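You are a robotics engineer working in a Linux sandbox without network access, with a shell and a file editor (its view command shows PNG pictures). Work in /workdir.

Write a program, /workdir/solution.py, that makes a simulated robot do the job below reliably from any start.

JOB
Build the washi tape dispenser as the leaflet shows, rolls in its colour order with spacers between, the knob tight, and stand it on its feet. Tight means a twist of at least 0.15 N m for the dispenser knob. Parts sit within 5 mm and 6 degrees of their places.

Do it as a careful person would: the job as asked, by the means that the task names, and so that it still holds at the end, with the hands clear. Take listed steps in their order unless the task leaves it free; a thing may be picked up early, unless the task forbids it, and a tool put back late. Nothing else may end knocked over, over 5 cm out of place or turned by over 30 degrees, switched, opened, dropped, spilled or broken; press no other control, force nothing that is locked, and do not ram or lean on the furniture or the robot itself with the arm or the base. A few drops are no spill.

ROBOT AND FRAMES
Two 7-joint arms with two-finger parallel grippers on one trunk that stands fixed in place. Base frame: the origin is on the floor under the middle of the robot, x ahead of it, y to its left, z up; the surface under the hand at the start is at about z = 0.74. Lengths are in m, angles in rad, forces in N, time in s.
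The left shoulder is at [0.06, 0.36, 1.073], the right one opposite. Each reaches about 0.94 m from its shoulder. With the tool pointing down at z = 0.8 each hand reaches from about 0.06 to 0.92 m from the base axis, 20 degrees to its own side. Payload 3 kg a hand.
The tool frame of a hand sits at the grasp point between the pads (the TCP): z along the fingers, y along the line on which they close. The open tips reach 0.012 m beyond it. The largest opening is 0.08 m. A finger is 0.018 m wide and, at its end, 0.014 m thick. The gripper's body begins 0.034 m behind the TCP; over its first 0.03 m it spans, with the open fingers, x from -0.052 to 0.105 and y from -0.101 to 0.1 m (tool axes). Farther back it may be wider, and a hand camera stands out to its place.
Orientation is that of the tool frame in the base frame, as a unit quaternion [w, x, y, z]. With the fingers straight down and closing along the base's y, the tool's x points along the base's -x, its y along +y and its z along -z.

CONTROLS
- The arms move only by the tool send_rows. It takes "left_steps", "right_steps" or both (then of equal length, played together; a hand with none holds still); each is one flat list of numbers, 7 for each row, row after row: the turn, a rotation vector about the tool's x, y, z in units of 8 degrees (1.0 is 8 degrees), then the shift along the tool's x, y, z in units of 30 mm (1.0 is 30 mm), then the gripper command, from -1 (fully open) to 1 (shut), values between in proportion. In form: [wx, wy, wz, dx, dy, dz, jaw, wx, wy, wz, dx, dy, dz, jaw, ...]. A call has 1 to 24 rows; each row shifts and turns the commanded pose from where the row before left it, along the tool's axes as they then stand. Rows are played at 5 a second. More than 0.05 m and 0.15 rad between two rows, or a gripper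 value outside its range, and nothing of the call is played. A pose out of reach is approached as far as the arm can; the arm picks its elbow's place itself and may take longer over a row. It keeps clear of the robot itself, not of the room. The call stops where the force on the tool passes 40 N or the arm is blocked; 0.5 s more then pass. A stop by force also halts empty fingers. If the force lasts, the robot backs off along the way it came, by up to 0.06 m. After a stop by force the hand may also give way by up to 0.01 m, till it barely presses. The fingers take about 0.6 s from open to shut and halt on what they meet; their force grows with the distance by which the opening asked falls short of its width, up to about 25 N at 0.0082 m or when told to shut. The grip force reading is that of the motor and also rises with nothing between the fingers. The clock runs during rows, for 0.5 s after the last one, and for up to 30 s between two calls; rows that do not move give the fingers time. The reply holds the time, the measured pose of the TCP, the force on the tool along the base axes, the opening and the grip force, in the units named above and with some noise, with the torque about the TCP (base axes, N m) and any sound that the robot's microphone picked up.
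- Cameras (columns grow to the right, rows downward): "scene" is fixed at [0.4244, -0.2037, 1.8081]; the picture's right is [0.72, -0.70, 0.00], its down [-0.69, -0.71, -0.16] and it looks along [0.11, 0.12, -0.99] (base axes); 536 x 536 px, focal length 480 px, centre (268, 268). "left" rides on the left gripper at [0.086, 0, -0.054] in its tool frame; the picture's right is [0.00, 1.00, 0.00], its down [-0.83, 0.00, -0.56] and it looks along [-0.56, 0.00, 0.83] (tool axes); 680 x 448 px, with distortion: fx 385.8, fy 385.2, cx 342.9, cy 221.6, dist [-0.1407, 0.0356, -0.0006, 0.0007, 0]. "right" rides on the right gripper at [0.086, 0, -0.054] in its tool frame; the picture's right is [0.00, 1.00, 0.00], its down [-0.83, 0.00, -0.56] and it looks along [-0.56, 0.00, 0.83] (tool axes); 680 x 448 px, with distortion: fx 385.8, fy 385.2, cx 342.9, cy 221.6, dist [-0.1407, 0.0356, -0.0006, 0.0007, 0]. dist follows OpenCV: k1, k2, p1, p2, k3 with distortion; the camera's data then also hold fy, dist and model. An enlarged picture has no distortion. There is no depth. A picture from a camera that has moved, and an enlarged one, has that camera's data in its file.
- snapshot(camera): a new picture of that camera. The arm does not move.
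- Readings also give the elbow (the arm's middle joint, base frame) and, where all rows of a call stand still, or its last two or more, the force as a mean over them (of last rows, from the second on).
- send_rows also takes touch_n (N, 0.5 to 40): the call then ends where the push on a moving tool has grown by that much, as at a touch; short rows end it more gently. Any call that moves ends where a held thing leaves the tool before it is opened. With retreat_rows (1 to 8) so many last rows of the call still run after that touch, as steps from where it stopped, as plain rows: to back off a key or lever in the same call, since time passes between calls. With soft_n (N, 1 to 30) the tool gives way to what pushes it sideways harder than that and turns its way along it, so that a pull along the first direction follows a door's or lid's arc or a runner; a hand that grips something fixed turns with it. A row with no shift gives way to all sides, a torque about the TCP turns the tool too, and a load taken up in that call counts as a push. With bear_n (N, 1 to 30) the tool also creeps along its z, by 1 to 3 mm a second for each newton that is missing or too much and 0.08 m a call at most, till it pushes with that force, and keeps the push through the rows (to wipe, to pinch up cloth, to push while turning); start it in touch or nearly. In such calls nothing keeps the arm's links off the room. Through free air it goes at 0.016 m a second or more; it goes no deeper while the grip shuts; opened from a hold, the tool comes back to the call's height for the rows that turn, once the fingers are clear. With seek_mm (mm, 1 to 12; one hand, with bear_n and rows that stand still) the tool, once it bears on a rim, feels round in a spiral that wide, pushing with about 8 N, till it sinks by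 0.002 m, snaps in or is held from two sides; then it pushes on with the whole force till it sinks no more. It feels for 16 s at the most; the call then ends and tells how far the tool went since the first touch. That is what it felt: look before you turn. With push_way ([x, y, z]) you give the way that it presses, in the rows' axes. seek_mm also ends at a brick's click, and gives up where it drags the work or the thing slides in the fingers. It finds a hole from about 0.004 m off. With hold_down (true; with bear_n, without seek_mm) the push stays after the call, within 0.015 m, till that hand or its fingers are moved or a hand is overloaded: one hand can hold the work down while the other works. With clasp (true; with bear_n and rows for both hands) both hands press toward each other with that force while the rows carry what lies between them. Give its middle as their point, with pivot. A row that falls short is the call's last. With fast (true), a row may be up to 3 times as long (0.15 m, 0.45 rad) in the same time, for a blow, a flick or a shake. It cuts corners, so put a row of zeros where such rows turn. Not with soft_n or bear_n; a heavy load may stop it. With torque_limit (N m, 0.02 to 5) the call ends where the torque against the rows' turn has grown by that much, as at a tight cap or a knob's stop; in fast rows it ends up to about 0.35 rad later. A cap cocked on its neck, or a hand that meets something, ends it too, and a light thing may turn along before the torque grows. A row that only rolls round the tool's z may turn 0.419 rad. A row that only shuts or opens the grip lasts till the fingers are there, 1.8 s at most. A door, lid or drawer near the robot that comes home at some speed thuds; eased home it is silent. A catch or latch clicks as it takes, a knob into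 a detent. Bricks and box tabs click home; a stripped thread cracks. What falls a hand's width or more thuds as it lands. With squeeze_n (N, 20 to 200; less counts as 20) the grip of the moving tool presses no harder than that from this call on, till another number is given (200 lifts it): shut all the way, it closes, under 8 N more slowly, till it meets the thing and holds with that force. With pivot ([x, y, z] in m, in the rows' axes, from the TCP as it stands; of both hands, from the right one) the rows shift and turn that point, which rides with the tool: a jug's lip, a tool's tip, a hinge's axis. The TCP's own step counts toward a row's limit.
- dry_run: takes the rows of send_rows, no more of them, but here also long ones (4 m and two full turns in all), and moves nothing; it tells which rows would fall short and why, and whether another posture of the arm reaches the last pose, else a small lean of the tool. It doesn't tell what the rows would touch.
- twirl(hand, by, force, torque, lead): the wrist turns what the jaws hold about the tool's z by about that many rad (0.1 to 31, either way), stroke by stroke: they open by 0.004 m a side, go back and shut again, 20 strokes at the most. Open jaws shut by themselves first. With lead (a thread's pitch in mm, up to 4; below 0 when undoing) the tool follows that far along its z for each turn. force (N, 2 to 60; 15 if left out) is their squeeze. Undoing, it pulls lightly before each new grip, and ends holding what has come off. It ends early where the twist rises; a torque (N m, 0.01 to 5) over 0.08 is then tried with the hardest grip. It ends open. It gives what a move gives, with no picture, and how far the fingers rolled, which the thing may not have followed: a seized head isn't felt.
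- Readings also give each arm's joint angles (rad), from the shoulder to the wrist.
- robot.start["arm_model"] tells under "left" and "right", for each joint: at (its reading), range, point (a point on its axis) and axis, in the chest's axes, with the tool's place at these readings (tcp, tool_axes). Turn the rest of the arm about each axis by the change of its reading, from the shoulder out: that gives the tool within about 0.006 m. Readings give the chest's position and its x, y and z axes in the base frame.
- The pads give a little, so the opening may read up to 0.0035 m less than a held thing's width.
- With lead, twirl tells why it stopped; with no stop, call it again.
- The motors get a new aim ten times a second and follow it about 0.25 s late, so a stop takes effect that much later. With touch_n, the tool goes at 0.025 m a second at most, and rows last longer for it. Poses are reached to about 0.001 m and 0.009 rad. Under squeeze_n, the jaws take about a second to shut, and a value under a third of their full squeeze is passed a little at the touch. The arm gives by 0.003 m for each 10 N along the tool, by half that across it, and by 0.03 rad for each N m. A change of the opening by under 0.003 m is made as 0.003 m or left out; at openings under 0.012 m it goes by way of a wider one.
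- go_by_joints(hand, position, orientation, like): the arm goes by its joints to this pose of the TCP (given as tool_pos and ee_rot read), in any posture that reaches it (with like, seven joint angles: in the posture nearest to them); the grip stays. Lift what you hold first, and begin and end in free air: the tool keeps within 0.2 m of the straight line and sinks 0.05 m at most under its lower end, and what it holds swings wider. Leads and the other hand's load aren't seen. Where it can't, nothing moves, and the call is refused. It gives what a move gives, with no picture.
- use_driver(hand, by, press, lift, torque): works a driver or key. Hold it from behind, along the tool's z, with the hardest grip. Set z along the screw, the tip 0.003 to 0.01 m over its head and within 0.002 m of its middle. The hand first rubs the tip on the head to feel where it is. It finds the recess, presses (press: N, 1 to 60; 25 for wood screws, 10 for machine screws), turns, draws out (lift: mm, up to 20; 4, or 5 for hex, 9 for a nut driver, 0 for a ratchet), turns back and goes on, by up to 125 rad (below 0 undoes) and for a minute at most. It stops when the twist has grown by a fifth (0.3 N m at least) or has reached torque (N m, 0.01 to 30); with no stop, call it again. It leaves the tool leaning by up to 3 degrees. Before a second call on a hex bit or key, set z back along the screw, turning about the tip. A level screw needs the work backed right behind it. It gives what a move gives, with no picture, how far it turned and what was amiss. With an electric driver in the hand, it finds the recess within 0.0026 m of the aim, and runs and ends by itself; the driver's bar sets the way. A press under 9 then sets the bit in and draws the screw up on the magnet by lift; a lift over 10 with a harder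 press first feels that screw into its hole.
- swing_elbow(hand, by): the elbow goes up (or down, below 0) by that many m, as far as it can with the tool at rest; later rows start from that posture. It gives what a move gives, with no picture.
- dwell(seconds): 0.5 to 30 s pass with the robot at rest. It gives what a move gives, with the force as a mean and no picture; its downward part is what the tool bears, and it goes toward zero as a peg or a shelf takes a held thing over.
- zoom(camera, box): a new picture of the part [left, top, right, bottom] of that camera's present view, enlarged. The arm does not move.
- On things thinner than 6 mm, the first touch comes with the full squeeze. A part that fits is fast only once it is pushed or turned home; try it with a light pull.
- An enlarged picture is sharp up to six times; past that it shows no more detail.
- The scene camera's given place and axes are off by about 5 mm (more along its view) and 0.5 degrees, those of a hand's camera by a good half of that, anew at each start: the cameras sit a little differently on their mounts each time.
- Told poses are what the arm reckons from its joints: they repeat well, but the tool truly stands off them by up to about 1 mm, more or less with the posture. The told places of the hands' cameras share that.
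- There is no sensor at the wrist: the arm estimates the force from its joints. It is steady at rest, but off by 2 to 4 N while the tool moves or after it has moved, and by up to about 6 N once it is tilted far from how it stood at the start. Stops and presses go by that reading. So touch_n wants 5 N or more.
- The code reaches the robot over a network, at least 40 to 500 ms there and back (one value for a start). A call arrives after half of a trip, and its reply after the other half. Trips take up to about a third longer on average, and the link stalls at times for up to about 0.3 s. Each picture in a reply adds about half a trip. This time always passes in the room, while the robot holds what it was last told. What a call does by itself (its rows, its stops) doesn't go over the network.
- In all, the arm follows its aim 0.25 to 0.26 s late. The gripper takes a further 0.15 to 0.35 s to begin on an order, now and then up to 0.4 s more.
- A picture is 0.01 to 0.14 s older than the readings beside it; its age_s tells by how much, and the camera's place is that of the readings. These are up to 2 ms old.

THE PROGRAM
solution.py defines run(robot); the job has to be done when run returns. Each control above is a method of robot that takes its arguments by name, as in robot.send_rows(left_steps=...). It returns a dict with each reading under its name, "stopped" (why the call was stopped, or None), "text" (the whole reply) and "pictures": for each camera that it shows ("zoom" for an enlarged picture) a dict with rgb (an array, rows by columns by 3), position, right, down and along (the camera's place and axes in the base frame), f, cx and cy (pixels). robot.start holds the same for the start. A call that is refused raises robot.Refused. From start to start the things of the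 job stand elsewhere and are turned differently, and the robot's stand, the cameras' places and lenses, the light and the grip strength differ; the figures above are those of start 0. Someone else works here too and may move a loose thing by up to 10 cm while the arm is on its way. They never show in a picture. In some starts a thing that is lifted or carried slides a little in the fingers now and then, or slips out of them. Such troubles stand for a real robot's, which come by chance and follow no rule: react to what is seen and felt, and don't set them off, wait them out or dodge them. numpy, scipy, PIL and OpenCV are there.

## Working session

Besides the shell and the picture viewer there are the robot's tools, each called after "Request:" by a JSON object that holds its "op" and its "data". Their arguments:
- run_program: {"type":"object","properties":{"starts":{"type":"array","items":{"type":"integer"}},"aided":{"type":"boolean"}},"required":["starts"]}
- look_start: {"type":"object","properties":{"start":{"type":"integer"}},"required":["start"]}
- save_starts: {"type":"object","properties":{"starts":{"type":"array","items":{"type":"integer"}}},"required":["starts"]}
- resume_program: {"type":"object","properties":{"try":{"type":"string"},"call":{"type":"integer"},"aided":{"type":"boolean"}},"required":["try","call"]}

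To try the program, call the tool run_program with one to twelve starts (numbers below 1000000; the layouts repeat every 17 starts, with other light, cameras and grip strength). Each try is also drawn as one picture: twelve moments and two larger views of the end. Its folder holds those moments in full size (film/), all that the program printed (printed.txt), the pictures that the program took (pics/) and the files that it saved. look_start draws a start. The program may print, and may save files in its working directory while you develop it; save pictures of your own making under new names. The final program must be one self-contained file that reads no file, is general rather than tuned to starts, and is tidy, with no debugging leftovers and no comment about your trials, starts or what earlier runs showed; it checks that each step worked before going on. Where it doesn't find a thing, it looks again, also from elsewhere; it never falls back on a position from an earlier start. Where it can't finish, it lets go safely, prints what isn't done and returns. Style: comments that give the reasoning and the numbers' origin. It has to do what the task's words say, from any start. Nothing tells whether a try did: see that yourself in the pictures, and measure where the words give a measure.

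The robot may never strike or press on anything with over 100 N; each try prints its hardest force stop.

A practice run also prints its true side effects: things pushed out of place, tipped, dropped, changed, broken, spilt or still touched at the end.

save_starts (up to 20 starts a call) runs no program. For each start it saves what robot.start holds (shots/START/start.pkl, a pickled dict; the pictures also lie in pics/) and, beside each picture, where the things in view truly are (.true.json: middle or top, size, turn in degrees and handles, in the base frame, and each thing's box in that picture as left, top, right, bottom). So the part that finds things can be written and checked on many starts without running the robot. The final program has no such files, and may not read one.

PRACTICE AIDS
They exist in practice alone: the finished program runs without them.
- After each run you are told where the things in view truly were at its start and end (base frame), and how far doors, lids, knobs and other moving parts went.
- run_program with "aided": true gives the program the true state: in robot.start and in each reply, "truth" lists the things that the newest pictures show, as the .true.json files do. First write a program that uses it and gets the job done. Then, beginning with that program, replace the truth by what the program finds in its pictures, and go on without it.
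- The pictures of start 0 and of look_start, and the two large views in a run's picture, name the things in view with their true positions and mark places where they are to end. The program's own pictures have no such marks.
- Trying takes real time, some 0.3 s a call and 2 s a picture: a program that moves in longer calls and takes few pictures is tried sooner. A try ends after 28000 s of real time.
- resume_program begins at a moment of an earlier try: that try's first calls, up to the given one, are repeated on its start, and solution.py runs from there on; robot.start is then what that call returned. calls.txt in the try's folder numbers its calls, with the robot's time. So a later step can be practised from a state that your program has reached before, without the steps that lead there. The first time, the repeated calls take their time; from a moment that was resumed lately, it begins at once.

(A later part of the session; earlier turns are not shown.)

```bash
cd /workdir && cat src/e_job.py
```

```text
# --------------------------------------------------------------------------------------- job

ATTEMPTS = 8  # at each step
KNOB_WIDTH = 30 * MM
SIDE_TOP = 125 * MM  # over the table, where the tightened knob rests
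# From the shoulder, in plan: an upright hand reaches 0.8 m (arm_model), of which 30 mm are kept
# in hand, and one that leans by 25 deg about 0.88 m.
UPRIGHT_REACH, LEANING_REACH = 0.77, 0.88


class Part:
    """A loose part. In mm: its seat in the axle's frame, its width between the pads, and how far
    the grasp point is held above the line on which the pads meet it."""

    def __init__(self, name, shape, seat, width, above, tray, perch):
        self.name, self.shape, self.seat = name, shape, frame(np.array(seat) * MM)
        self.width, self.above = width * MM, above * MM
        self.tray, self.perch = tray, perch  # whose tray it starts on, how high over the table
        self.pose = None  # where it was last seen lying
        self.lost_at = None  # where it was last missed, once it has left its perch
        self.misses = []  # tool poses at which the fingers did not get it

    @property
    def is_ring(self):
        return self.shape not in (RAIL, SIDE, KNOB)

    @property
    def resting_shape(self):
        return RAIL_IN_BLOCK if self.shape is RAIL else self.shape

    @property
    def middle(self):
        return apply(self.pose, self.shape.middle)

    @property
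    def leans(self):
        return 8 * DEG < tilt_of(self.pose) < 60 * DEG

    @property
    def lies(self):
        return tilt_of(self.pose) >= 60 * DEG

    @property
    def contact(self):
        """Its own point that comes between the pads. A standing rail is taken near its top."""
        return UP * 108 * MM if self.shape is RAIL and not self.lies else self.shape.middle

    def turn_over(self):
        """The rail's ends are alike, so either may count as its top."""
        self.pose = turned(self.pose, self.middle, self.pose[:3, 0] * np.pi)


def leaflet_steps():
    """The parts in the order in which they go on. The fingertips reach to 1.5 to 3 mm above a
    part's underside, and past that of the thin spacers, which lie on pedestals. The first roll is
    held 3 mm higher up, so that it can be brought farther down the axle."""
    parts = []
    for index, colour in enumerate(COLOUR_ORDER):
        if index:
            parts.append(Part(f"spacer {index}", SPACER, (0, 0, 6 + 18 * index), 49.5, 5,
                              "right", PEDESTAL))
        parts.append(Part(f"{colour} roll", ROLLS[colour], (0, 0, 9 + 18 * index), 43.4,
                          7 if index else 10, "left", TRAY_FLOOR))
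    return parts + [Part("rail", RAIL, (*RAIL_HOLE, 1), 13, 0, "left", 8 * MM),
                    Part("side", SIDE, (0, 0, 116), 56, 9, "right", PEDESTAL),
                    Part("knob", KNOB, (0, 0, 131), 30, 6, "left", TRAY_FLOOR)]


def box_distance(points, low, high):
    return np.linalg.norm(np.maximum(np.maximum(low - points, points - high), 0), axis=1).min()


def clearances(tool, gap, obstacles):
    """Least distances from the obstacle points to the open fingers and to the gripper's body.
    The sizes (mm) are those of the gripper's description, with the fingers a little enlarged."""
    points = apply(inverse(tool), obstacles) / MM
    points[:, 1] = abs(points[:, 1])
    half = gap / 2 / MM
    fingers = min(box_distance(points, [-11, half, -6], [11, half + 15, 12]),
                  box_distance(points, [-13, half, -34], [13, half + 35, -6]))
    palm = apply(tool, (lattice([78.5, 101, 0], 200) + [26.5, 0, -34]) * MM)
    body = box_distance(points, [-52, 0, -250], [105, 101, -34]) * MM
    return fingers * MM, min(body, palm[:, 2].min() - TABLE - TRAY_FLOOR)


class Job:
    def __init__(self, robot):
        self.left, self.right = Arm(robot, "left"), Arm(robot, "right")
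        self.arms = (self.left, self.right)
        self.parts, self.fitted = leaflet_steps(), []
        self.trays = {}  # pose of each arm's tray
        self.stands = []  # pedestals and the rail's block: tray, shape, pose on the tray
        self.site = (self.left.tool[:3, 3] + self.right.tool[:3, 3]) / 2  # where to build
        self.best_site = None  # the site as long as no part has fallen near it
        self.front = None  # how near to the robot the table surely comes
        self.axle = None  # the axle's pose as last seen
        self.tray_drawn = False
        self.todo = [("find the parts", self.survey),
                     ("set the axle between the trays", self.place_axle),
                     *((f"fit the {p.name}", functools.partial(self.fit, p)) for p in self.parts),
                     ("tighten the knob", self.tighten),
                     ("stand the dispenser on its feet", self.stand)]

    def build(self):
        attempts = 0
        while self.todo:
            name, step = self.todo[0]
            try:
                step()
                self.todo, attempts = self.todo[1:], 0
            except Retry as trouble:
                attempts += 1
                if attempts == ATTEMPTS:
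                    raise Failure(str(trouble)) from trouble
                print(f"Trying again to {name}: {trouble}.")
                self.withdraw()

    def withdraw(self):
        """Raises both hands. They keep a loose part, and let go of anything else."""
        for arm in self.arms:
            if arm.gap == 0 and arm.part is None:
                arm.open(arm.opening + 0.014)
            arm.rise()

    def finish(self):
        """Leaves both hands empty and well away from the work."""
        self.withdraw()
        for arm in self.arms:
            with contextlib.suppress(Retry):
                if arm.part is not None:
                    self.put_back(arm)
            if arm.part is not None:  # the way back is barred, so it is set down on the spot
                arm.feel(raised(arm.aim, TABLE + FINGERTIP - arm.aim[2, 3]), 5 * MM)
                arm.open(arm.opening + 0.012)
            with contextlib.suppress(Retry):
                self.park(arm)

    # Sharing the table between the arms

    def park(self, arm):
        """Raises the arm over the outer half of its tray. There, 0.35 m aside, there is room for
        the other hand to turn over the site with its camera, which sweeps a radius of 0.15 m."""
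        if (arm.tool[1, 3] - self.site[1]) * arm.outward < 0.33 or arm.tool[2, 3] < CLEAR - 0.01:
            place = np.array([self.site[0] - 0.03, self.site[1] + 0.35 * arm.outward, CLEAR + 0.02])
            arm.travel(arm.leaning(place, arm.azimuth(place)))

    def other(self, arm):
        return self.right if arm is self.left else self.left

    def use(self, arm):
        self.park(self.other(arm))
        return arm

    def arm_for(self, point):
        """The arm on whose side of the site a point lies, unless only the other reaches it."""
        return self.use(min(self.arms, key=lambda arm: 0.1 * (self.site - point)[1] * arm.outward
                            + max(span(point, arm.shoulder), UPRIGHT_REACH)))

    # What lies where

    def ground(self, point):
        """Height of the table or the tray's floor under a point."""
        inside = any(abs(apply(inverse(tray), point)[:2]).max() < TRAY_HALF
                     for tray in self.trays.values())
        return TABLE + TRAY_FLOOR * inside

    def pedestals(self):
        return [(self.trays[tray] @ pose)[:3, 3] for tray, shape, pose in self.stands
                if shape is STANDS[SPACER]]

    def loose(self, but=None):
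        return [part for part in self.parts
                if part is not but and part not in self.fitted and part.pose is not None]

    def things(self, but):
        """The shapes and poses of what stands on the table and the trays."""
        things = [(part.shape, part.pose) for part in self.loose(but)]
        things += [(shape, self.trays[tray] @ pose) for tray, shape, pose in self.stands]
        if self.axle is not None:
            things += [(AXLE, self.axle)] + [(p.shape, self.axle @ p.seat) for p in self.fitted]
        return things

    def obstacles(self, but):
        things = self.things(but) + [(TRAY_RIM, tray) for tray in self.trays.values()]
        return np.vstack([apply(pose, shape.cloud) for shape, pose in things])

    def seated(self, but=None):
        """The solids of the fitted parts, in the axle's frame."""
        return [solid for part in self.fitted if part is not but
                for solid in shifted(part.shape.solids, part.seat[:3, 3])]

    def in_place(self, part):
        """The part's shape, as far as it shows among the others on the axle."""
        return part.shape.behind(shifted(AXLE.solids + self.seated(but=part), -part.seat[:3, 3]))

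    def dispenser(self):
        """The axle's shape with what is on it. The spacers hardly show against the cloth."""
        if not self.fitted:
            return AXLE
        solids = AXLE.solids + self.seated()
        spacers = [solid for solid in solids if solid.colour == SPACER.colour]
        return Shape([solid for solid in solids if solid not in spacers], spacers)

    def survey(self):
        """Calibrates each camera on the rings of its arm's tray, and notes what lies there."""
        middles = [self.find_rings(arm) for arm in self.arms]
        self.site, self.trays, self.stands = np.mean(middles, axis=0), {}, []
        for arm, middle in zip(self.arms, middles):
            self.calibrate(self.use(arm), middle)
            self.survey_tray(arm, middle)
        corners = lattice([TRAY_HALF, TRAY_HALF, 0], TRAY_HALF)
        self.front = np.mean([apply(tray, corners)[:, 0].min() for tray in self.trays.values()])
        self.site = self.best_site = self.choose_site()

    def own_parts(self, arm, rings_only=False):
        return [part for part in self.parts
                if part.tray == arm.side and (part.is_ring or not rings_only)]

    def spot_parts(self, view, parts, centre, radius):
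        """Notes the poses of the parts that the view shows on their perches, and returns these."""
        for shape in dict.fromkeys(part.resting_shape for part in parts):
            alike = [part for part in parts if part.resting_shape is shape]
            guess = upright([centre[0], centre[1], TABLE + alike[0].perch])
            poses = [pose for pose, _ in find(view, shape, guess, radius, 3 + len(alike))
                     if alike[0].tray not in self.trays or self.ground(pose[:3, 3]) > TABLE]
            # Of like parts the one nearest to the site is taken first.
            poses = sorted(poses[:len(alike)], key=lambda pose: span(pose[:3, 3], self.site))
            for part, pose in itertools.zip_longest(alike, poses):
                part.pose = pose
        return [part for part in parts if part.pose is not None]

    def find_rings(self, arm):
        """The middle of the rings on an arm's tray, from the start picture or from further ones."""
        def views():
            yield arm.first_view
            # Each of these views takes in about 0.5 m, so they cover the arm's half of the table.
            for x, y in ((0.68, 0.3), (0.55, 0.3), (0.8, 0.3), (0.68, 0.5), (0.68, 0.1)):
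                self.use(arm).travel(arm.looking_at(np.array([x, y * arm.outward, TABLE]), 0.45, 0))
                yield arm.look()

        for view in views():
            centre = apply(view.camera, [0, 0, 0.4])
            rings = self.spot_parts(view, self.own_parts(arm, rings_only=True), centre, 0.4)
            if len(rings) >= 2:
                return np.mean([ring.pose[:3, 3] for ring in rings], axis=0)
        raise Failure(f"the {arm.side} tray was not found")

    def overviews(self, arm, middle):
        """Aimed beyond the middle of the rings, these views take in the tray's far row as well."""
        for distance in (0.4, 0.46, 0.34):
            arm.travel(arm.looking_at(middle + [0.05, 0, 0], distance, 0))
            yield arm.look()

    def calibrate(self, arm, middle):
        """Turning the hand shows the camera's offset across the tool, rolling it the offset along
        the tool, and a near view tells its offset from its angle."""
        for view in self.overviews(arm, middle):
            rings = self.spot_parts(view, self.own_parts(arm, rings_only=True), middle, 0.2)
            if len(rings) >= 4:
                break
        else:
            raise Retry(f"too few rings show on the {arm.side} tray")
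        middles = np.array([apply(ring.pose, ring.shape.middle) for ring in rings])
        centre = middles.mean(0)
        poses = [arm.looking_at(centre, 0.3, arm.azimuth(centre) + turn * DEG, roll * DEG)
                 for turn, roll in ((80, 0), (15, 22), (-15, -22), (-80, 0))]
        # The near view is taken over the nearest rings, well away from the upright rail.
        nearest = middles[middles[:, 0] < middles[:, 0].min() + 0.05].mean(0)
        poses.append(arm.looking_at(nearest + [0.025, 0, 0], 0.18, 0))
        views = [view]
        for pose in poses:
            arm.travel(pose)
            views.append(arm.look())
        sightings = [(view.tool, {}) for view in views]
        for view, (_, seen) in zip(views, sightings):
            for index, ring in enumerate(rings):
                fit, quality = locate_resting(view, ring.shape, ring.pose, 14 * MM, rise=3 * MM)
                if quality > GOOD_FIT and view.outline(ring.shape, fit)[2] > 0.95:
                    seen[index] = apply(inverse(view.camera) @ fit, ring.shape.middle)
        count = sum(len(seen) for _, seen in sightings)
        if count < 3 * len(views) or arm.calibrate(sightings, middles) > 0.2 * MM:
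            raise Retry(f"the {arm.side} camera could not be calibrated")

    def survey_tray(self, arm, middle):
        """Notes the tray and its parts. Without the tray, the base plate may pass for the side."""
        parts = self.own_parts(arm)
        for view in self.overviews(arm, middle):
            found = self.spot_parts(view, parts, middle, 0.2)
            if len(found) >= 3 and arm.side not in self.trays:
                tray = find_tray(view, np.mean([part.middle for part in found], axis=0))
                if tray is not None:
                    self.trays[arm.side] = tray
            if sum(self.ground(part.middle) > TABLE for part in found) == len(parts):
                break
        if arm.side not in self.trays:
            raise Retry(f"the {arm.side} tray's rim does not show")
        for part in found:
            if part.shape in STANDS:
                place = inverse(self.trays[arm.side]) @ standing(part.pose)
                self.stands.append((arm.side, STANDS[part.shape], place))

    def tray_distance(self, points):
        return np.min([np.linalg.norm(np.maximum(abs(apply(inverse(tray), points)[..., :2])
                                                 - TRAY_HALF, 0), axis=-1)
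                       for tray in self.trays.values()], axis=0)

    def choose_site(self, avoid=None):
< truncated lines 308-691 >
...           self.lose(part, self.axle[:3, 3], "the part is not in its seat")

    def is_seated(self, arm, part):
        """Looks whether the part sits in its place, and if so counts it as fitted."""
        shape = self.in_place(part)
        tilt, turn = 2 * DEG * (part.shape is RAIL), 2 * DEG * (part.shape is SIDE)
        facing = arm.azimuth(self.axle[:3, 3]) if part.is_ring else bearing(self.axle[:3, 0])
        self.fitted.append(part)
        for heading in (facing, facing - 50 * DEG, facing + 50 * DEG):
            arm.travel(arm.leaning(self.axle[:3, 3] + UP * 0.195 - 0.02 * level(heading), heading))
            view = arm.look(apply(self.axle, AXLE.cloud))
            if heading != facing:  # perhaps the part is on, but the axle has been nudged
                self.see_axle(view)
            seat = self.axle @ part.seat
            pose, quality = locate(view, shape, seat, [[2 * MM, 2 * MM, 4 * MM, tilt, tilt, turn]],
                                   [MM, MM, 2 * MM, DEG, DEG, turn / 2])
            error = apply(pose, shape.middle) - apply(seat, shape.middle)
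            # The job allows 5 mm. Seen from above, a height is much less certain than a place.
            if quality > GOOD_FIT and np.linalg.norm(error / [3, 3, 6]) < MM:
                return True
        self.fitted.pop()
        return False

    def tool_for(self, arm, seat, heading):
        """The tool pose that holds the part at this pose; round parts may be turned any way."""
        if arm.part.shape.round:
            axes = pointing_down(heading)
            axis = axes @ arm.held[:3, 2]
            axes = rotation_by(turn_onto(axis * np.sign(axis[2]), UP)) @ axes
            middle = arm.part.shape.middle
            return frame(apply(seat, middle) - axes @ apply(arm.held, middle), axes)
        return seat @ inverse(arm.held)

    def present(self, arm, heading, height, advance=0.0):
        """Carries the part to a height over its seat and a little beyond it, so that the camera
        sees past it, and measures the axle from there. Returns the view."""
        for _ in range(3):
            over = frame(UP * height + advance * level(heading)) @ self.axle @ arm.part.seat
            goal = self.tool_for(arm, over, heading)
            if not arm.can_take(goal):
                break
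            arm.travel(goal)
            before = self.axle
            view = self.measure_held(arm, arm.look())
            view.blockers.append((arm.part.shape.solids, view.tool @ arm.held))
            if self.see_axle(view):
                return view
            fits = find(view, self.dispenser(), before, 0.12)
            if not fits:
                break
            self.axle = standing(fits[0][0])
        self.put_back(arm)
        self.hunt_axle()
        raise Retry("the axle has moved")

    def close_up(self, arm, shape, pose, points=None):
        """A finer measure of a seat, from an enlarged picture of it or of these points of it."""
        view = arm.look(apply(pose, shape.cloud if points is None else points), 8 * MM)
        view.blockers.append((arm.part.shape.solids, view.tool @ arm.held))
        turn, tilt = DEG * (not shape.round), 0.3 * DEG * (shape is RAIL)
        pose, quality = locate(view, shape, pose, [[2 * MM, 2 * MM, 0, 0, 0, 2 * turn]],
                               [MM, MM, 0.3 * MM, tilt, tilt, turn])
        if quality < GOOD_FIT:
            raise Retry("the seat cannot be made out")
        return pose

    def line_up(self, arm, seat, heading, height):
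        """Holds the part at a height straight over the seat, as measured in the fingers there,
        to within half the 0.7 mm of play that the holes have."""
        over = raised(seat, height)
        for _ in range(3):
            goal = self.tool_for(arm, over, heading)
            arm.move(goal, step=0.02)
            self.measure_held(arm)
            needed = self.tool_for(arm, over, heading)
            if np.linalg.norm(apply(needed @ inverse(goal), over[:3, 3]) - over[:3, 3]) < 3 * MM:
                break
        arm.move(needed)
        arm.correct(needed, over[:3, 3], 0.35 * MM)

    def lower(self, arm, depth, step=2 * MM):
        """Lowers the part until it touches. Returns how much of the depth is left."""
        bottom = arm.tool[2, 3] - depth
        arm.feel(raised(arm.aim, -depth), step)
        self.check_held(arm)
        return arm.tool[2, 3] - bottom

    def thread(self, arm):
        """Passes a ring over the axle as far as the palm allows; it slides the rest of the way."""
        part, heading = arm.part, arm.azimuth(self.axle[:3, 3])
        # A spacer, white like the cloth, only shows against a tray. A hand that has to lean with
        # its camera up does not reach as far, unless it faces across the table too.
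        if part.shape is SPACER or arm.held[0, 2] > 0.1:
            heading = bearing(self.trays[self.other(arm).side][:3, 3] - self.axle[:3, 3])
        top = AXLE_HEIGHT - part.seat[2, 3]
        self.present(arm, heading, top + 0.035, 0.01)
        seat = self.axle @ part.seat
        # The stud may come within 3 mm of the palm, which begins 34 mm behind the grasp point.
        stud_depth = (arm.held[2, 3] + 31 * MM) / abs(arm.held[2, 2])
        above_shoulder, release = 119 * MM - part.seat[2, 3], max(top - stud_depth, MM)
        goal = self.tool_for(arm, raised(seat, above_shoulder), heading)
        arm.move(raised(goal, 0.025), goal, step=0.02)
        self.check_held(arm)
        arm.correct(goal, goal[:3, 3], 0.8 * MM)
        if self.lower(arm, above_shoulder - release, 4 * MM) > 3 * MM:
            raise Retry("the ring caught on the axle's shoulder")

    def insert_rail(self, arm):
        part = arm.part
        heading = bearing(-self.axle[:3, :3] @ part.seat[:3, 3])  # rolls behind, not in the way
        self.present(arm, heading, AXLE_HEIGHT + 0.02)
        if not arm.feel(self.tool_for(arm, raised(self.axle @ part.seat, 0.03), heading), 5 * MM):
            raise Retry("the rail met something on the way down")
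        self.measure_held(arm)
        self.axle = self.close_up(arm, Shape([BASE], self.seated() + [COLUMN]), self.axle)
        self.line_up(arm, self.axle @ part.seat, heading, 11 * MM)
        if self.lower(arm, 11 * MM) > 3 * MM:
            raise Retry("the rail missed its hole")

    def lay_side(self, arm):
        part, rail = arm.part, self.fitted[-1]
        heading = heading_of(self.axle @ part.seat @ inverse(arm.held))
        self.present(arm, heading, 0.135, 0.008)  # the plate hides all that is nearer
        neck = self.close_up(arm, Shape(AXLE_TOP, self.seated()), self.axle)
        pose = self.close_up(arm, self.in_place(rail), self.axle @ rail.seat,
                             RAIL.cloud[RAIL.cloud[:, 2] > 0.07])
        # Both holes share what the rail's top and the neck are off their nominal distance.
        ends = np.array([neck[:3, 3], apply(pose, [0, 0, 0.119])])
        yaw = bearing(ends[1] - ends[0]) - bearing(rail.seat[:3, 3])
        seat = upright([*ends.mean(0)[:2], TABLE], yaw) @ frame(-rail.seat[:3, 3] * [0.5, 0.5, 0])
        self.line_up(arm, seat @ part.seat, heading, 22 * MM)
        if self.lower(arm, 22 * MM) > 3 * MM:
            raise Retry("the side caught on the neck or the rail")

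    def start_knob(self, arm):
        """Sets the knob on the stud, where its thread takes hold 4.5 mm down."""
        part, heading = arm.part, arm.azimuth(self.axle[:3, 3])
        self.present(arm, heading, 0.04, 0.03)
        stud = self.close_up(arm, Shape(AXLE_TOP[3:], self.seated()), self.axle)
        self.line_up(arm, stud @ part.seat, heading, 7 * MM)
        if self.lower(arm, 8 * MM, 1.5 * MM) < 3.5 * MM:
            return
        # A knob that jumps onto the thread trips the stop as well. Then it lifts the dispenser.
        arm.move(raised(arm.aim, 7 * MM), step=3 * MM)
        side = self.axle @ self.fitted[-1].seat
        view = arm.look()
        view.blockers.append((part.shape.solids, view.tool @ arm.held))
        pose, quality = locate(view, SIDE, raised(side, 5 * MM), [np.r_[3, 3, 9, 0, 0, 50] * MM],
                               np.r_[2, 2, 5, 20, 20, 20] * MM)
        lift = pose[2, 3] - side[2, 3]
        if quality < GOOD_FIT or lift < 3.5 * MM:
            raise Retry("the knob missed the stud")
        self.lower(arm, lift + MM, 1.5 * MM)

    # Tightening

    def tighten(self):
        """Screws the knob down in strokes, pressing so that the cloth holds the dispenser still.

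        The cloth holds about 0.014 N m for each newton, and then lets the dispenser turn along.
        Under a light press that tells that the knob is home. When it happens under 20 to 24 N,
        the knob has taken about 0.3 N m, and as it can never take much more, the thread is safe.
        Weak fingers slide under that press; it is then eased to 16 N, which still gives 0.22 N m.
        The arm's own torque reading is too noisy for this.
        """
        self.place_axle(np.pi)
        arm = self.use(self.left)
        self.inspect_axle(arm, bearing(self.axle[:3, 0]))
        arm.gap = KNOB_WIDTH + 0.012
        grasp = self.turning_grasp(arm, heading_of(arm.aim))
        arm.move(raised(grasp, 0.025))
        if not arm.feel(grasp, 5 * MM):
            raise Retry("the fingers met something on the way down")
        home, presses = False, iter((24, 21, 18))
        for _ in range(18):  # the thread takes six turns, which are eight strokes
            asked = next(presses, 16) if home else 11
            along, press = self.stroke(arm, asked, (36 if home else 280) * DEG)
            if home and along > 6 * DEG and press >= asked - 4:  # the reading is off by up to 4 N
                self.fitted[-1].seat = frame(UP * SIDE_TOP)
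                return
            # In a long stroke the dispenser creeps by up to 20 deg while the knob still runs.
            home = (along > 6 * DEG or not press) if home else along > 30 * DEG
        raise Retry("the knob does not come tight")

    def turning_grasp(self, arm, heading):
        """The fingertips stay 8 mm over the side, as they may slide down the knob when pressing."""
        return arm.leaning(self.axle[:3, 3] + UP * (SIDE_TOP + 8 * MM + FINGERTIP), heading)

    def stroke(self, arm, press, angle):
        """Grips the knob, presses (N) and turns it. Returns how far the dispenser turned along,
        and how hard the hand still pressed on the knob at the end."""
        def clear_of_side():  # fingertips on the side would drive that instead of the knob
            return arm.tool[2, 3] - FINGERTIP > TABLE + SIDE_TOP + 2 * MM

        # The stroke lies in the middle of the wrist's range.
        grasp = self.turning_grasp(arm, arm.azimuth(self.axle[:3, 3]) + angle / 2 - 40 * DEG)
        arm.play(arm.rows(arm.aim, grasp, 0.02, arm.spin_to(grasp)))
        if not arm.close(KNOB_WIDTH, 200):
            raise Retry("the fingers missed the knob")
        idle = arm.push
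        for _ in range(3):
            missing = press - (arm.push - idle)
            if missing > 2 and clear_of_side():  # arm and pads together give by 0.6 mm for 1 N
                arm.move(raised(arm.aim, -missing * 0.6 * MM), step=3 * MM)
        done = clear_of_side() and arm.play([np.r_[0, 0, 0, 0, 0, angle / 12]] * 12)
        press = arm.push - idle if done and clear_of_side() else 0
        arm.move(raised(arm.aim, grasp[2, 3] - arm.aim[2, 3]))
        arm.open(KNOB_WIDTH + 0.012)
        seat = self.fitted[-2].seat
        knob = shifted(KNOB.solids, self.fitted[-1].seat[:3, 3] - seat[:3, 3])
        side, quality = locate_resting(arm.look(), Shape(SIDE.solids, knob), self.axle @ seat,
                                       8 * MM, np.pi)
        if quality < GOOD_FIT:
            raise Retry("the side cannot be made out")
        before, self.axle = self.axle, standing(side)
        return abs(wrap(bearing(self.axle[:3, 0]) - bearing(before[:3, 0]))), press

    # Standing it up

    def stand(self):
        """Tips the dispenser over its base plate's foot edge, holding it by the knob.

        The hand leans by 52 deg at first and by 38 deg the other way at the end, which keeps
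        the palm off the table. Swivelling by 55 deg on the way keeps both ends within reach.
        """
        self.place_axle(12 * DEG)
        arm = self.use(self.left)
        self.inspect_axle(arm, bearing(self.axle[:3, 0]))
        heading = bearing(-self.axle[:3, 1])
        # At the knob's top, the leaning fingertips stay 4 mm clear of the side.
        grasp = frame(self.axle[:3, 3] + UP * 143.5 * MM, pointing_down(heading, 52 * DEG))
        arm.gap = 0.05
        arm.travel(grasp @ frame([0, 0, -0.04]))
        if not arm.feel(grasp, 5 * MM) or not arm.close(KNOB_WIDTH, 200):
            raise Retry("the fingers missed the knob")
        held = inverse(grasp) @ self.axle
        # Standing, the dispenser reaches up to 85 mm from its middle.
        end = np.array([max(self.site[0], self.front + 0.09), self.middle_of_gap(), TABLE])
        swivel = wrap(arm.azimuth(end) - 120 * DEG - heading)
        poses = [self.tipped(share, swivel, end) for share in np.linspace(0, 1, 25)]
        rows = [row for start, goal in zip(poses, poses[1:])
                for row in arm.rows(start @ inverse(held), goal @ inverse(held), 0.02)]
        arm.play(rows)
        arm.open(0.05)
        arm.move(arm.aim @ frame([0, 0, -0.05]))
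        arm.rise()
        if not self.is_standing(poses[-1]):
            self.hunt_axle()
            raise Retry("the dispenser has dropped back on its base plate")

    def middle_of_gap(self):
        places = self.site + lattice([0, 0.06, 0], 5 * MM)
        return places[self.tray_distance(places).argmax(), 1]

    def tipped(self, share, swivel, end):
        """The axle's pose part of the way over. The foot edge stays on the table and glides back
        once the weight has passed over it, so that the dispenser ends centred on the end point."""
        foot = apply(self.axle, [0, -FOOT, 0])
        pose = turned(self.axle, foot, self.axle[:3, 0] * share * np.pi / 2)
        pose = turned(pose, foot, UP * swivel * share)
        last_foot = end - SIDE_TOP / 2 * level(bearing(-self.axle[:3, 1]) + swivel)
        return frame((last_foot - foot) * share ** 2) @ pose

    def is_standing(self, pose):
        shape = self.dispenser()
        for view, _ in itertools.islice(self.lookouts(apply(pose, UP * 0.07)), 3):
            _, quality = locate_resting(view, Shape(shape.solids, shape.covers, (0, 0, 70)), pose,
                                        0.03, 20 * DEG)
            if quality > GOOD_FIT:
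                return True
        return False


def run(robot):
    job = Job(robot)
    try:
        job.build()
    except (Failure, robot.Refused) as trouble:
        print(f"Stopped: {trouble}. Not done: {'; '.join(name for name, _ in job.todo)}.")
    with contextlib.suppress(robot.Refused):
        job.finish()
```

```bash
cd /workdir && sed -n 306,692p src/e_job.py
```

```text
    def choose_site(self, avoid=None):
        """A place between the trays that both hands reach upright, well back from the edge and,
        if a part is given, far enough from that to let a hand down beside the axle."""
        middle = np.mean([tray[:3, 3] for tray in self.trays.values()], axis=0)
        places = middle + lattice([0.1, 0.06, 0], 5 * MM)
        reach = np.max([np.linalg.norm((places - arm.shoulder)[:, :2], axis=1)
                        for arm in self.arms], axis=0)
        depth = places[:, 0] - self.front
        # The base plate reaches 65 mm from the axle; 10 and 20 mm more keep it off the edge and the
        # trays. Within 0.72 m the wrist has room for every heading.
        cost = (np.maximum(reach, 0.72) + 0.2 * abs(depth - 0.14)
                + 0.2 * abs(places[:, 1] - middle[1]) + 5 * np.maximum(0.075 - depth, 0)
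                + 5 * np.maximum(0.085 - self.tray_distance(places), 0))
        if avoid is not None:
            room = 0.135 if avoid.shape in (RAIL, SIDE) else 0.1  # these leave no choice of heading
            apart, shift = (np.linalg.norm((places - point)[:, :2], axis=1)
                            for point in (avoid.middle, self.axle[:3, 3]))
            cost += 3 * np.maximum(room - apart, 0) + 5 * np.maximum(reach - UPRIGHT_REACH, 0)
            cost += 0.4 * shift
        return places[cost.argmin()]

    # Looking again

    def lookouts(self, around):
        """Yields views from above: of a place, of its surroundings, then of the whole table."""
        near = [around + (x, y, 0) for x, y in ((0, 0), (-0.12, 0), (0.12, 0), (0, 0.2), (0, -0.2))]
        wide = self.site + [0.03, 0, 0] + lattice([0.15, 0.5, 0], 0.25)
        for spot in [*near, *sorted(wide, key=lambda spot: span(spot, around))]:
            spot = np.array([spot[0], spot[1], TABLE])
            arm = self.arm_for(spot)
            pose = arm.looking_at(spot, 0.34, arm.azimuth(spot))
            if arm.can_take(pose):
                arm.travel(pose)
                yield arm.look(), spot

    def spot(self, view, part, centre, radius):
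        """The pose of a part that has been moved or has fallen, or None. It may lie on the
        ground, lean on something or have caught on top of the axle."""
        shape = part.shape
        top = self.axle[:3, 3] + UP * (SIDE_TOP if shape is KNOB else 0.105)
        # Propped on a 12 mm rim or on another part, a ring leans by up to 30 deg; it hangs on the
        # axle's neck at 40 deg. The rail lies or leans in its block. The fit takes up 15 deg more.
        tilts = (0, 13, 26) if part.is_ring else (0, 7, 14, 21, 90) if shape is RAIL else (0,)
        guesses = fallen_poses(view, shape, np.r_[centre[:2], TABLE + 2 * MM], radius, tilts)
        if span(top, centre) < radius and shape is not RAIL:
            tilts = (0, 20, 40) if part.is_ring else (0,)
            guesses += fallen_poses(view, shape, top, 0.04, tilts)[:2]
        view.blockers += [(other.solids, pose) for other, pose in self.things(but=part)
                          if other is not STANDS[SPACER]]
        # Other spacers look the same as this one, and the base plate has the side's outline.
        twins = [other.pose for other in self.loose(but=part) if other.shape is shape]
        twins = np.array([*twins, self.axle])[:, :3, 3]
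        best, best_quality = None, GOOD_FIT + 0.1  # with so much freedom, wrong fits do better too
        for guess in guesses:
            near = min(span(guess[:3, 3], arm.shoulder) for arm in self.arms) < LEANING_REACH
            if near and best_quality < 0.92 and view.outline(shape, guess)[2] > 0.5:
                pose, quality = self.fit_fallen(view, shape, guess)
                apart = np.linalg.norm(twins - pose[:3, 3], axis=1).min()
                if quality > best_quality and apart > 14 * MM:
                    best, best_quality = pose, quality
        return best

    def fit_fallen(self, view, shape, guess):
        """Takes the part to lie flat if that fits nearly as well as leaning does."""
        def lowered(pose, height):  # along the line of sight, which keeps its place in the picture
            sight = apply(pose, shape.middle) - view.eye
            return frame(-height * sight / sight[2]) @ pose

        pose, _ = locate_tilted(view, shape, guess)
        middle, axis = apply(pose, shape.middle), pose[:3, 2]
        judge, flat_axis, flat_height = view.quality, UP, shape.middle[2]
        if shape is RAIL:  # its ends are too small for their edges to tell a wrong fit
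            judge, flat_axis, flat_height = view.colour_fit, level(bearing(axis)), 6.5 * MM
        gap = min(point[2] - self.ground(point) for point in apply(pose, shape.cloud))
        if gap < 0.03 and axis @ flat_axis > 0.7:
            flat = turned(pose, middle, turn_onto(axis, flat_axis))
            ground = self.ground(middle)
            if any(span(middle, pedestal) < 0.02 for pedestal in self.pedestals()):
                ground = TABLE + PEDESTAL
            flat = lowered(flat, middle[2] - ground - flat_height)
            flat, _ = locate_resting(view, shape, flat, 3 * MM, rise=0)
            if judge(shape, flat) > judge(shape, pose) - 0.05:
                return flat, judge(shape, flat)
        return lowered(pose, gap if gap < 4 * MM else 0), judge(shape, pose)

    def hunt(self, part):
        around = self.trays[part.tray][:3, 3] if part.lost_at is None else part.lost_at
        for view, spot in self.lookouts(around):
            part.pose = self.spot(view, part, spot, 0.22)
            if part.pose is not None:  # the cloth's print can pass for a part until it is enlarged
                view = self.arm_for(spot).look(apply(part.pose, part.shape.cloud), 0.04)
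                part.pose = self.spot(view, part, part.middle, 0.03)
            if part.pose is not None:
                return
        raise Failure(f"the {part.name} was not found within reach")

    def lose(self, part, place, why):
        part.pose, part.lost_at = None, place.copy()
        raise Retry(why)

    def see_axle(self, view, reach=8 * MM):
        """Measures the axle in a view, also if it has been moved. Returns whether it was seen."""
        shape = self.dispenser()
        pose, quality = locate_resting(view, shape, self.axle, reach, 25 * DEG)
        if quality < GOOD_FIT:
            return False
        self.axle = standing(pose)
        return True

    def hunt_axle(self):
        shape = self.dispenser()
        for view, spot in self.lookouts(self.site if self.axle is None else self.axle[:3, 3]):
            fits = find(view, shape, upright(spot), 0.2)
            if fits:
                self.axle = standing(fits[0][0])
                return
        raise Failure("the axle was not found standing")

    def inspect_axle(self, arm, heading):
        """Measures the axle from close above; if it is not there, finds it and starts over."""
        over = self.axle[:3, 3] + UP * 0.2 + 0.01 * level(heading)
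        arm.travel(arm.leaning(over, heading))
        if not self.see_axle(arm.look(), 14 * MM):
            self.hunt_axle()
            raise Retry("the axle has moved")

    # Picking up and putting down

    def grasp_pose(self, arm, part, turn, lift, back, share):
        """The tool pose for a turn against the part's own direction, an extra height, a shift
        toward the camera, and the share of the part's tilt that the hand follows."""
        contact = apply(part.pose, part.contact)
        way = arm.azimuth(contact)
        if part.shape is SIDE or part.leans or part.lies:
            way = bearing(part.pose[:3, 0 if part.shape is SIDE else 2])
        contact -= back * part.pose[:3, 2] * np.sign(np.cos(turn))
        tool = arm.leaning(contact + UP * (part.above + lift), way + turn)
        tool = turned(tool, contact, share * turn_onto(UP, part.pose[:3, 2]))
        # The fingertips stay 1 mm clear of the ground, but need all there is of a thin spacer.
        floor = self.ground(tool[:3, 3]) + MM * (part.shape is not SPACER)
        corners = apply(tool, lattice([9 * MM, part.width / 2 + 0.02, 0], 1) + UP * FINGERTIP)
        return raised(tool, max(0, floor - corners[:, 2].min()))

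    def plan_grasp(self, arm, part):
        """The opening and the choices for grasp_pose that leave the hand most room.
        Costs are lengths (m) of room that they are worth."""
        turns = [(turn, abs(turn) * MM) for turn in np.arange(-110, 111, 10) * DEG]
        if part.shape is SIDE:  # only its foot and the edge opposite are parallel
            turns = [(0, 0), (np.pi, 4 * MM)]
        elif part.leans or part.lies:  # the pads close along the line about which it has tipped
            turns = [(turn * DEG, 0) for turn in (-20, 0, 20, 160, 180, 200)]
        lifts = (0, 4 * MM) if part.leans or part.shape not in (SPACER, SIDE) else (0,)
        backs = (0, 0.02, 0.04) if part.lies else (0,)
        shares = (1, 0.5, 0) if part.leans else (0,)
        obstacles, options = self.obstacles(but=part), []
        for (turn, cost), lift, back, share in itertools.product(turns, lifts, backs, shares):
            tool = self.grasp_pose(arm, part, turn, lift, back, share)
            swing, sideways, _ = part.pose[:3, 2] @ tool[:3, :3]
            cost += 0.5 * lift + 0.03 * back + 0.05 * abs(sideways)
            cost += 8 * MM * sum(discrepancy(tool, other) < 0.03 for other in part.misses)
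            if part.leans:
                # What is left of the tilt, the hand has to make up for at the axle. It is worse
                # where it turns a ring's face from the camera, or the palm onto the axle's stud.
                cost += 0.04 * abs(swing) + 0.02 * swing * (1 if part.shape is RAIL else -1)
            for gap in part.width + np.array([16, 8]) * MM if arm.can_take(tool) else ():
                fingers, body = clearances(tool, gap, obstacles)
                room = 2 * min(fingers, 3 * MM) + 0.7 * min(body, 15 * MM) + 0.2 * gap
                room -= 0.03 * (fingers == 0) + 0.06 * (body < 2 * MM)
                options.append((room - cost, gap, turn, lift, back, share))
        if not options:
            raise Failure(f"the {part.name} is out of reach")
        return max(options)[1:]

    def fetch(self, part):
        """Picks the part up and returns the arm that holds it."""
        for _ in range(6):
            if part.pose is None:
                self.hunt(part)
            self.make_room(part)
            arm = self.arm_for(part.middle)
            if part.shape is SIDE:
                self.draw_tray(arm, part)
            arm.gap, *plan = self.plan_grasp(arm, part)
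            expected = self.grasp_pose(arm, part, *plan)
            arm.travel(raised(expected, 0.06))
            if self.look_again(arm.look(), part):
                grasp = self.grasp_pose(arm, part, *plan)
                shift, turn = np.linalg.norm(offset(expected, grasp).reshape(2, 3), axis=1)
                if shift < 12 * MM and turn < 15 * DEG:
                    self.take(arm, part, grasp)
                    return arm
        raise Retry("the part does not stay where it is seen")

    def make_room(self, part):
        """Has the axle stand ready for a part, and moves it away from one that has fallen."""
        turn = np.pi if part.shape is KNOB else 25 * DEG
        if part.lost_at is None:
            self.place_axle(turn)
        elif part.middle[2] < TABLE + 0.06:  # a higher one may hang on the axle
            self.place_axle(turn, avoid=part)

    def look_again(self, view, part):
        """Measures a part from close above. Returns whether it is still there or near by."""
        middle, axis = part.middle, part.pose[:3, 2]
        if part.lost_at is None:
            shape = part.resting_shape
            part.pose, quality = locate_resting(view, shape, part.pose, 12 * MM, rise=0)
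            if quality > GOOD_FIT:
                return True
        part.pose, part.lost_at = self.spot(view, part, middle, 0.12), middle
        if part.pose is not None and part.lies and part.pose[:3, 2] @ axis < 0:
            part.turn_over()
        return part.pose is not None

    def take(self, arm, part, grasp):
        """Brings the open fingers down over the part and shuts them."""
        top = apply(part.pose, part.shape.cloud)[:, 2].max()
        arm.move(raised(grasp, top + FINGERTIP + 6 * MM - grasp[2, 3]))
        arm.feel(grasp, 5 * MM)
        if arm.tool[2, 3] > grasp[2, 3] + 2 * MM or not arm.close(part.width):
            part.misses.append(grasp)
            raise Retry("the fingers did not get hold of the part")
        arm.part, arm.held, arm.rest = part, inverse(arm.tool) @ part.pose, part.pose
        arm.held[1, 3] -= apply(arm.held, part.contact)[1]  # the fingers have centred it
        if part.shape is RAIL:
            axis = arm.held[:3, 2]  # they have also turned it parallel to the pads
            arm.held = turned(arm.held, np.zeros(3), turn_onto(axis, axis * [1, 0, 1]))
            if part.leans:  # it has to leave its block lengthwise
                arm.move(frame(0.025 * part.pose[:3, 2]) @ arm.aim, step=0.01)

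    def hand_over(self, giver):
        """Turns a rail upright that was picked up lying, and returns the other arm, which takes
        it by the top. The giver's camera hangs 0.11 m under its fingers and has to clear the axle.
        """
        part, taker = giver.part, self.other(self.use(giver))
        place = self.site + UP * (AXLE_HEIGHT + 0.13)
        heading = giver.azimuth(place) - 75 * DEG * giver.outward
        giver.travel(frame(place, pointing_down(heading)))
        giver.move(frame(place, pointing_down(heading, 90 * DEG)))
        self.check_held(giver)
        part.pose = giver.tool @ giver.held
        if part.pose[2, 2] < 0:
            part.turn_over()
        taker.gap = part.width + 0.02
        taker.travel(taker.leaning(apply(part.pose, part.contact) + UP * 0.06, heading + np.pi))
        part.pose, quality = self.fit_fallen(taker.look(), RAIL, part.pose)
        if quality < GOOD_FIT:
            raise Retry("the rail cannot be made out in the other hand")
        self.take(taker, part, taker.leaning(apply(part.pose, part.contact), heading + np.pi))
        giver.open(part.width + 0.02)
        giver.move(giver.aim @ frame([0, 0, -0.08]))
        taker.rest = frame([0, 0.075 * taker.outward, 0]) @ standing(part.pose)  # beside the axle
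        return self.use(taker)

    def draw_tray(self, arm, part):
        """Draws the side's tray nearer by an empty pedestal if the hand could only reach the side
        leaning, with one pad above its edge. By 36 mm at most: the tray may not end 50 mm off."""
        spare = arm.spare_reach_over(part.middle + UP * part.above)
        tray, azimuth = self.trays[part.tray], arm.azimuth(part.pose[:3, 3])
        if spare > 4 * MM or self.tray_drawn or self.ground(part.pose[:3, 3]) == TABLE:
            return
        pedestal = min(self.pedestals(), key=lambda place: span(place, arm.shoulder))
        # Closing along the tray's diagonal, the fingers pass between the neighbouring pedestals.
        heading = bearing(tray[:3, 0]) + 45 * DEG
        grasp = frame(pedestal + UP * (TRAY_FLOOR + 2 * MM + FINGERTIP), pointing_down(heading))
        arm.gap = 0.056
        arm.travel(raised(grasp, 0.025))
        if not arm.feel(grasp, 5 * MM) or not arm.close(0.04):
            raise Retry("the fingers missed the tray's pedestal")
        shift = frame(-level(azimuth) * min(14 * MM - spare, 36 * MM))
        self.tray_drawn = True
        arm.feel(shift @ grasp)
        arm.open(0.056)
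        shift = frame((arm.tool - grasp)[:3, 3] * [1, 1, 0])
        self.trays[part.tray], part.pose = shift @ tray, shift @ part.pose

    def put_back(self, arm):
        """Returns the held part to where it was taken from."""
        arm.part.pose, back = arm.rest, arm.rest @ inverse(arm.held)
        if not arm.can_take(raised(back, 0.035)):  # swung too far to be set down level
            back = arm.leaning(back[:3, 3], arm.azimuth(back[:3, 3]))
        arm.travel(raised(back, 0.035))
        arm.correct(raised(back, 0.035), back[:3, 3], 0.5 * MM)
        arm.feel(back)
        arm.open(arm.opening + 0.012)
        arm.rise()

    def check_held(self, arm):
        if not arm.grips(arm.part.width):
            part, arm.part = arm.part, None
            self.lose(part, arm.tool[:3, 3], "the part has slipped out of the fingers")

    def measure_held(self, arm, view=None):
        """Finds the part in the fingers. Returns the view in which it was measured."""
        self.check_held(arm)
        view = view or arm.look(apply(arm.tool @ arm.held, arm.part.shape.cloud))
        expected = view.tool @ arm.held
        pose, quality = locate_held(view, arm.part.shape, expected)
        # A busy background spoils some of the outline; a part that has not moved needs less proof.
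        if quality < GOOD_FIT - 0.1 * (discrepancy(pose, expected) < 2 * MM):
            self.put_back(arm)
            raise Retry("the part cannot be made out in the fingers")
        arm.held = inverse(view.tool) @ pose
        return view

    # Setting the axle between the trays

    def turn_due(self):
        """The turn that brings the rail toward the robot: both hands can then look along the
        plate, and the left one can tip the dispenser sideways, where its wrist has most room."""
        return wrap(self.left.azimuth(self.site) + 25 * DEG - bearing(self.axle[:3, 0]))

    def place_axle(self, tolerance=25 * DEG, avoid=None):
        if self.axle is None:
            self.hunt_axle()
        self.site = self.best_site if avoid is None else self.choose_site(avoid)
        for _ in range(4):
            if span(self.axle[:3, 3], self.site) < 0.02 and abs(self.turn_due()) < tolerance:
                return
            self.move_axle()
        raise Retry("the axle does not stay in its place")

    def move_axle(self):
        place, (height, width) = self.axle[:3, 3], self.axle_grip()
        arm = min(self.arms, key=lambda arm: span(place, arm.shoulder))
        if self.fitted and span(place, self.left.shoulder) < UPRIGHT_REACH:
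            arm = self.left  # it has most of the work that follows
        self.use(arm)
        # An upright hand shares the turn out evenly about the line from its shoulder. One that has
        # to lean only draws the axle nearer, since pads that lean sideways would tip it.
        turn = self.turn_due() if arm.spare_reach_over(place + UP * height) > 4 * MM else 0
        heading = arm.azimuth(place) - 0.5 * turn
        self.inspect_axle(arm, heading)
        place = self.axle[:3, 3]
        grasp = arm.leaning(place + UP * height, heading)
        arm.gap = width + 0.02
        arm.move(raised(grasp, AXLE_HEIGHT + 0.03 - height))
        if not arm.feel(grasp, 5 * MM) or not arm.close(width):
            raise Retry("the fingers missed the axle")
        # Carried 3 mm over the cloth, or 4 mm over a rim that the base plate may reach, the axle
        # stays upright should it slip.
        way = np.linspace(place, self.site, 8)
        lift = 16 * MM if self.tray_distance(way).min() < 0.068 else 3 * MM
        poses = [frame((self.site - place) * share) @ turned(grasp, place, UP * turn * share)
                 for share in np.linspace(0, 1, 2 + int(abs(turn) / (100 * DEG)))]
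        carried = arm.move(*(raised(pose, lift) for pose in poses), step=0.015)
        if carried:
            arm.feel(poses[-1])
        self.axle = standing(arm.tool @ inverse(grasp) @ self.axle)
        arm.open(width + 0.02)
        self.inspect_axle(arm, arm.azimuth(self.axle[:3, 3]))

    def axle_grip(self):
        """Height and width of the best hold on the axle as far as it is built. The fingertips
        stay at least 1.5 mm over the shoulder or the topmost part."""
        shapes = [part.shape for part in self.fitted]
        if KNOB in shapes:
            return 142.5 * MM, KNOB_WIDTH
        if SIDE in shapes:
            return 139 * MM, 6 * MM  # the stud
        if len(shapes) > 8:
            return 129.5 * MM, 12 * MM  # the neck
        return 109 * MM, 28.6 * MM  # the column, with the stud 7 mm short of the palm

    # Fitting a part

    def fit(self, part):
        arm = next((arm for arm in self.arms if arm.part is part), None)
        if arm is None:
            # A part lost over the axle may have fallen into place.
            if part.pose is None and part.lost_at is not None:
                over_axle = span(part.lost_at, self.axle[:3, 3]) < 0.08
                if over_axle and self.is_seated(self.arm_for(self.axle[:3, 3]), part):
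                    return
            arm = self.fetch(part)
        self.check_held(arm)
        if abs(arm.held[2, 2]) < 0.5:
            arm = self.hand_over(arm)
        if part.is_ring:
            self.thread(arm)
        else:
            {RAIL: self.insert_rail, SIDE: self.lay_side, KNOB: self.start_knob}[part.shape](arm)
        arm.open(part.width + 0.014)
        if not self.is_seated(arm, part):
            self.lose(part, self.axle[:3, 3], "the part is not in its seat")
```

```bash
cd /workdir && cat dev/plan151.py; cat runs/040_start151/printed.txt
```

```text
import sys,glob,pickle,types
exec(''.join(open(f).read() for f in sorted(glob.glob('/workdir/src/[a-y]_*.py')))); cv2.setNumThreads(1)
st=pickle.load(open('/workdir/shots/15/start.pkl','rb'))
job=Job(types.SimpleNamespace(start=st))
P={'orange roll':(673,427),'yellow roll':(764,291),'green roll':(684,294),'blue roll':(771,451),'purple roll':(687,374),'rail':(851,418),'knob':(848,323)}
for p in job.parts:
    if p.name in P: p.pose=upright([P[p.name][0]*MM,P[p.name][1]*MM,TABLE+p.perch])
job.trays={'left':upright([.769,.371,TABLE],-2*DEG)}
part=job.parts[2]; arm=job.left
for k in range(3):
    gap,*plan=job.plan_grasp(arm,part); tool=job.grasp_pose(arm,part,*plan)
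    print(gap,np.degrees(plan[0]),plan[1:],np.degrees(heading_of(tool)),clearances(tool,gap,job.obstacles(part))); part.misses.append(tool)
for t in range(-110,111,10):
    print(t,[np.round(np.array(clearances(job.grasp_pose(arm,part,t*DEG,l,0,0),g,job.obstacles(part)))*1e3,1) for l in (0,.004) for g in (.0594,.0514)])
Trying again to fit the orange roll: the fingers did not get hold of the part.
Trying again to fit the orange roll: the fingers did not get hold of the part.
Trying again to fit the orange roll: the fingers did not get hold of the part.
```

```bash
cd /workdir && OMP_NUM_THREADS=1 python dev/plan151.py; grep -n "TRAY_FLOOR\s*[,=]\|TRAY_RIM\s*=\|^KNOB\|^ROLLS\|^SPACER" -A2 src/b_shapes.py src/a_geometry.py | head -50; cat dev/sub.py
```

```text
0.0514 -29.999999999999996 [0, 0, 0] -23.743942965295904 (np.float64(0.001341886763686638), np.float64(0.033499999999999946))
0.0514 -29.999999999999996 [0, 0, 0] -23.743942965295904 (np.float64(0.001341886763686638), np.float64(0.033499999999999946))
0.0514 -29.999999999999996 [0, 0, 0] -23.743942965295904 (np.float64(0.001341886763686638), np.float64(0.033499999999999946))
-110 [array([ 0. , 33.5]), array([ 0. , 33.5]), array([ 0. , 37.5]), array([ 0. , 37.5])]
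-100 [array([ 0. , 33.5]), array([ 0. , 33.5]), array([ 0. , 37.5]), array([ 0. , 37.5])]
-90 [array([ 0. , 33.5]), array([ 0. , 33.5]), array([ 0. , 37.5]), array([ 0. , 37.5])]
-80 [array([ 0. , 33.5]), array([ 0. , 33.5]), array([ 0. , 37.5]), array([ 0. , 37.5])]
-70 [array([ 0. , 33.5]), array([ 0. , 33.5]), array([ 0. , 37.5]), array([ 0. , 37.5])]
-60 [array([ 0. , 33.5]), array([ 0. , 33.5]), array([ 0. , 37.5]), array([ 0. , 37.5])]
-50 [array([ 0. , 33.5]), array([ 0. , 33.5]), array([ 0. , 37.5]), array([ 0. , 37.5])]
-40 [array([ 0. , 33.5]), array([ 0. , 33.5]), array([ 0. , 37.5]), array([ 0. , 37.5])]
-30 [array([ 0. , 33.5]), array([ 1.3, 33.5]), array([ 0. , 37.5]), array([ 1.3, 37.5])]
-20 [array([ 0. , 33.5]), array([ 0. , 33.5]), array([ 0. , 37.5]), array([ 0. , 37.5])]
-10 [array([ 0. , 33.5]), array([ 0. , 33.5]), array([ 0. , 37.5]), array([ 0. , 37.5])]
0 [array([ 0. , 33.5]), array([ 0. , 33.5]), array([ 0. , 37.5]), array([ 0. , 37.5])]
10 [array([ 0. , 33.5]), array([ 0. , 33.5]), array([ 0. , 37.5]), array([ 0. , 37.5])]
20 [array([ 0. , 33.5]), array([ 0. , 33.5]), array([ 0. , 37.5]), array([ 0. , 37.5])]
30 [array([ 0. , 33.5]), array([ 0. , 33.5]), array([ 0. , 37.5]), array([ 0. , 37.5])]
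40 [array([ 0. , 33.5]), array([ 0. , 33.5]), array([ 0. , 37.5]), array([ 0. , 37.5])]
50 [array([ 0. , 33.5]), array([ 0. , 33.5]), array([ 0. , 37.5]), array([ 0. , 37.5])]
60 [array([ 0. , 33.5]), array([ 0. , 33.5]), array([ 0. , 37.5]), array([ 0. , 37.5])]
70 [array([ 0. , 33.5]), array([ 0. , 33.5]), array([ 0. , 37.5]), array([ 0. , 37.5])]
80 [array([ 0. , 33.5]), array([ 0. , 33.5]), array([ 0. , 37.5]), array([ 0. , 37.5])]
90 [array([ 0. , 33.5]), array([ 0. , 33.5]), array([ 0. , 37.5]), array([ 0. , 37.5])]
100 [array([ 0. , 33.5]), array([ 0. , 33.5]), array([ 0. , 37.5]), array([ 0. , 37.5])]
110 [array([ 0. , 33.5]), array([ 0. , 33.5]), array([ 0. , 37.5]), array([ 0. , 37.5])]
src/b_shapes.py:181:ROLLS = {colour: Shape([Solid(22.05, 0, 15, colour, holes=[(16.65,)], faint=[(15.2,)])],
src/b_shapes.py-182-                       middle=(0, 0, 7.5), core=ring_core(19, 15)) for colour in COLOUR_ORDER}
src/b_shapes.py:183:SPACER = Shape([Solid(25, 0, 3, "white", holes=[(15.15,)])],
src/b_shapes.py-184-               middle=(0, 0, 1.5), core=ring_core(20, 3))
src/b_shapes.py-185-RAIL = Shape([Solid(6.5, 8, 115, "teal"),
--
src/b_shapes.py:191:KNOB = Shape([Solid(14.55, 1.7, 15.5, "pink"), Solid(12.2, 15.5, 18.3, "pink", chamfer="high")],
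src/b_shapes.py-192-             middle=(0, 0, 9), core=np.vstack([ring_core(5, 18), ring_core(11, 18)]))
src/b_shapes.py:193:TRAY_HALF, TRAY_FLOOR, PEDESTAL = 135 * MM, 4 * MM, 12 * MM
src/b_shapes.py-194-TRAY = Shape([Solid([(-135, -135), (135, -135), (135, 135), (-135, 135)], 0, 12)])
src/b_shapes.py:195:TRAY_RIM = Shape([Solid([(-h, -h), (h, -h), (h, h), (-h, h)], 0, 12) for h in (124, 129, 134)])
src/b_shapes.py-196-# The rail's block and the spacers' pedestals, with heights from the table.
src/b_shapes.py-197-STANDS = {RAIL: Shape([Solid(19, 0, 35)]), SPACER: Shape([Solid(20, 0, 12)])}
def sub(f,a,b):
    f='/workdir/src/'+f
    s=open(f).read(); assert s.count(a)==1,(f,a,s.count(a)); open(f,'w').write(s.replace(a,b))
```

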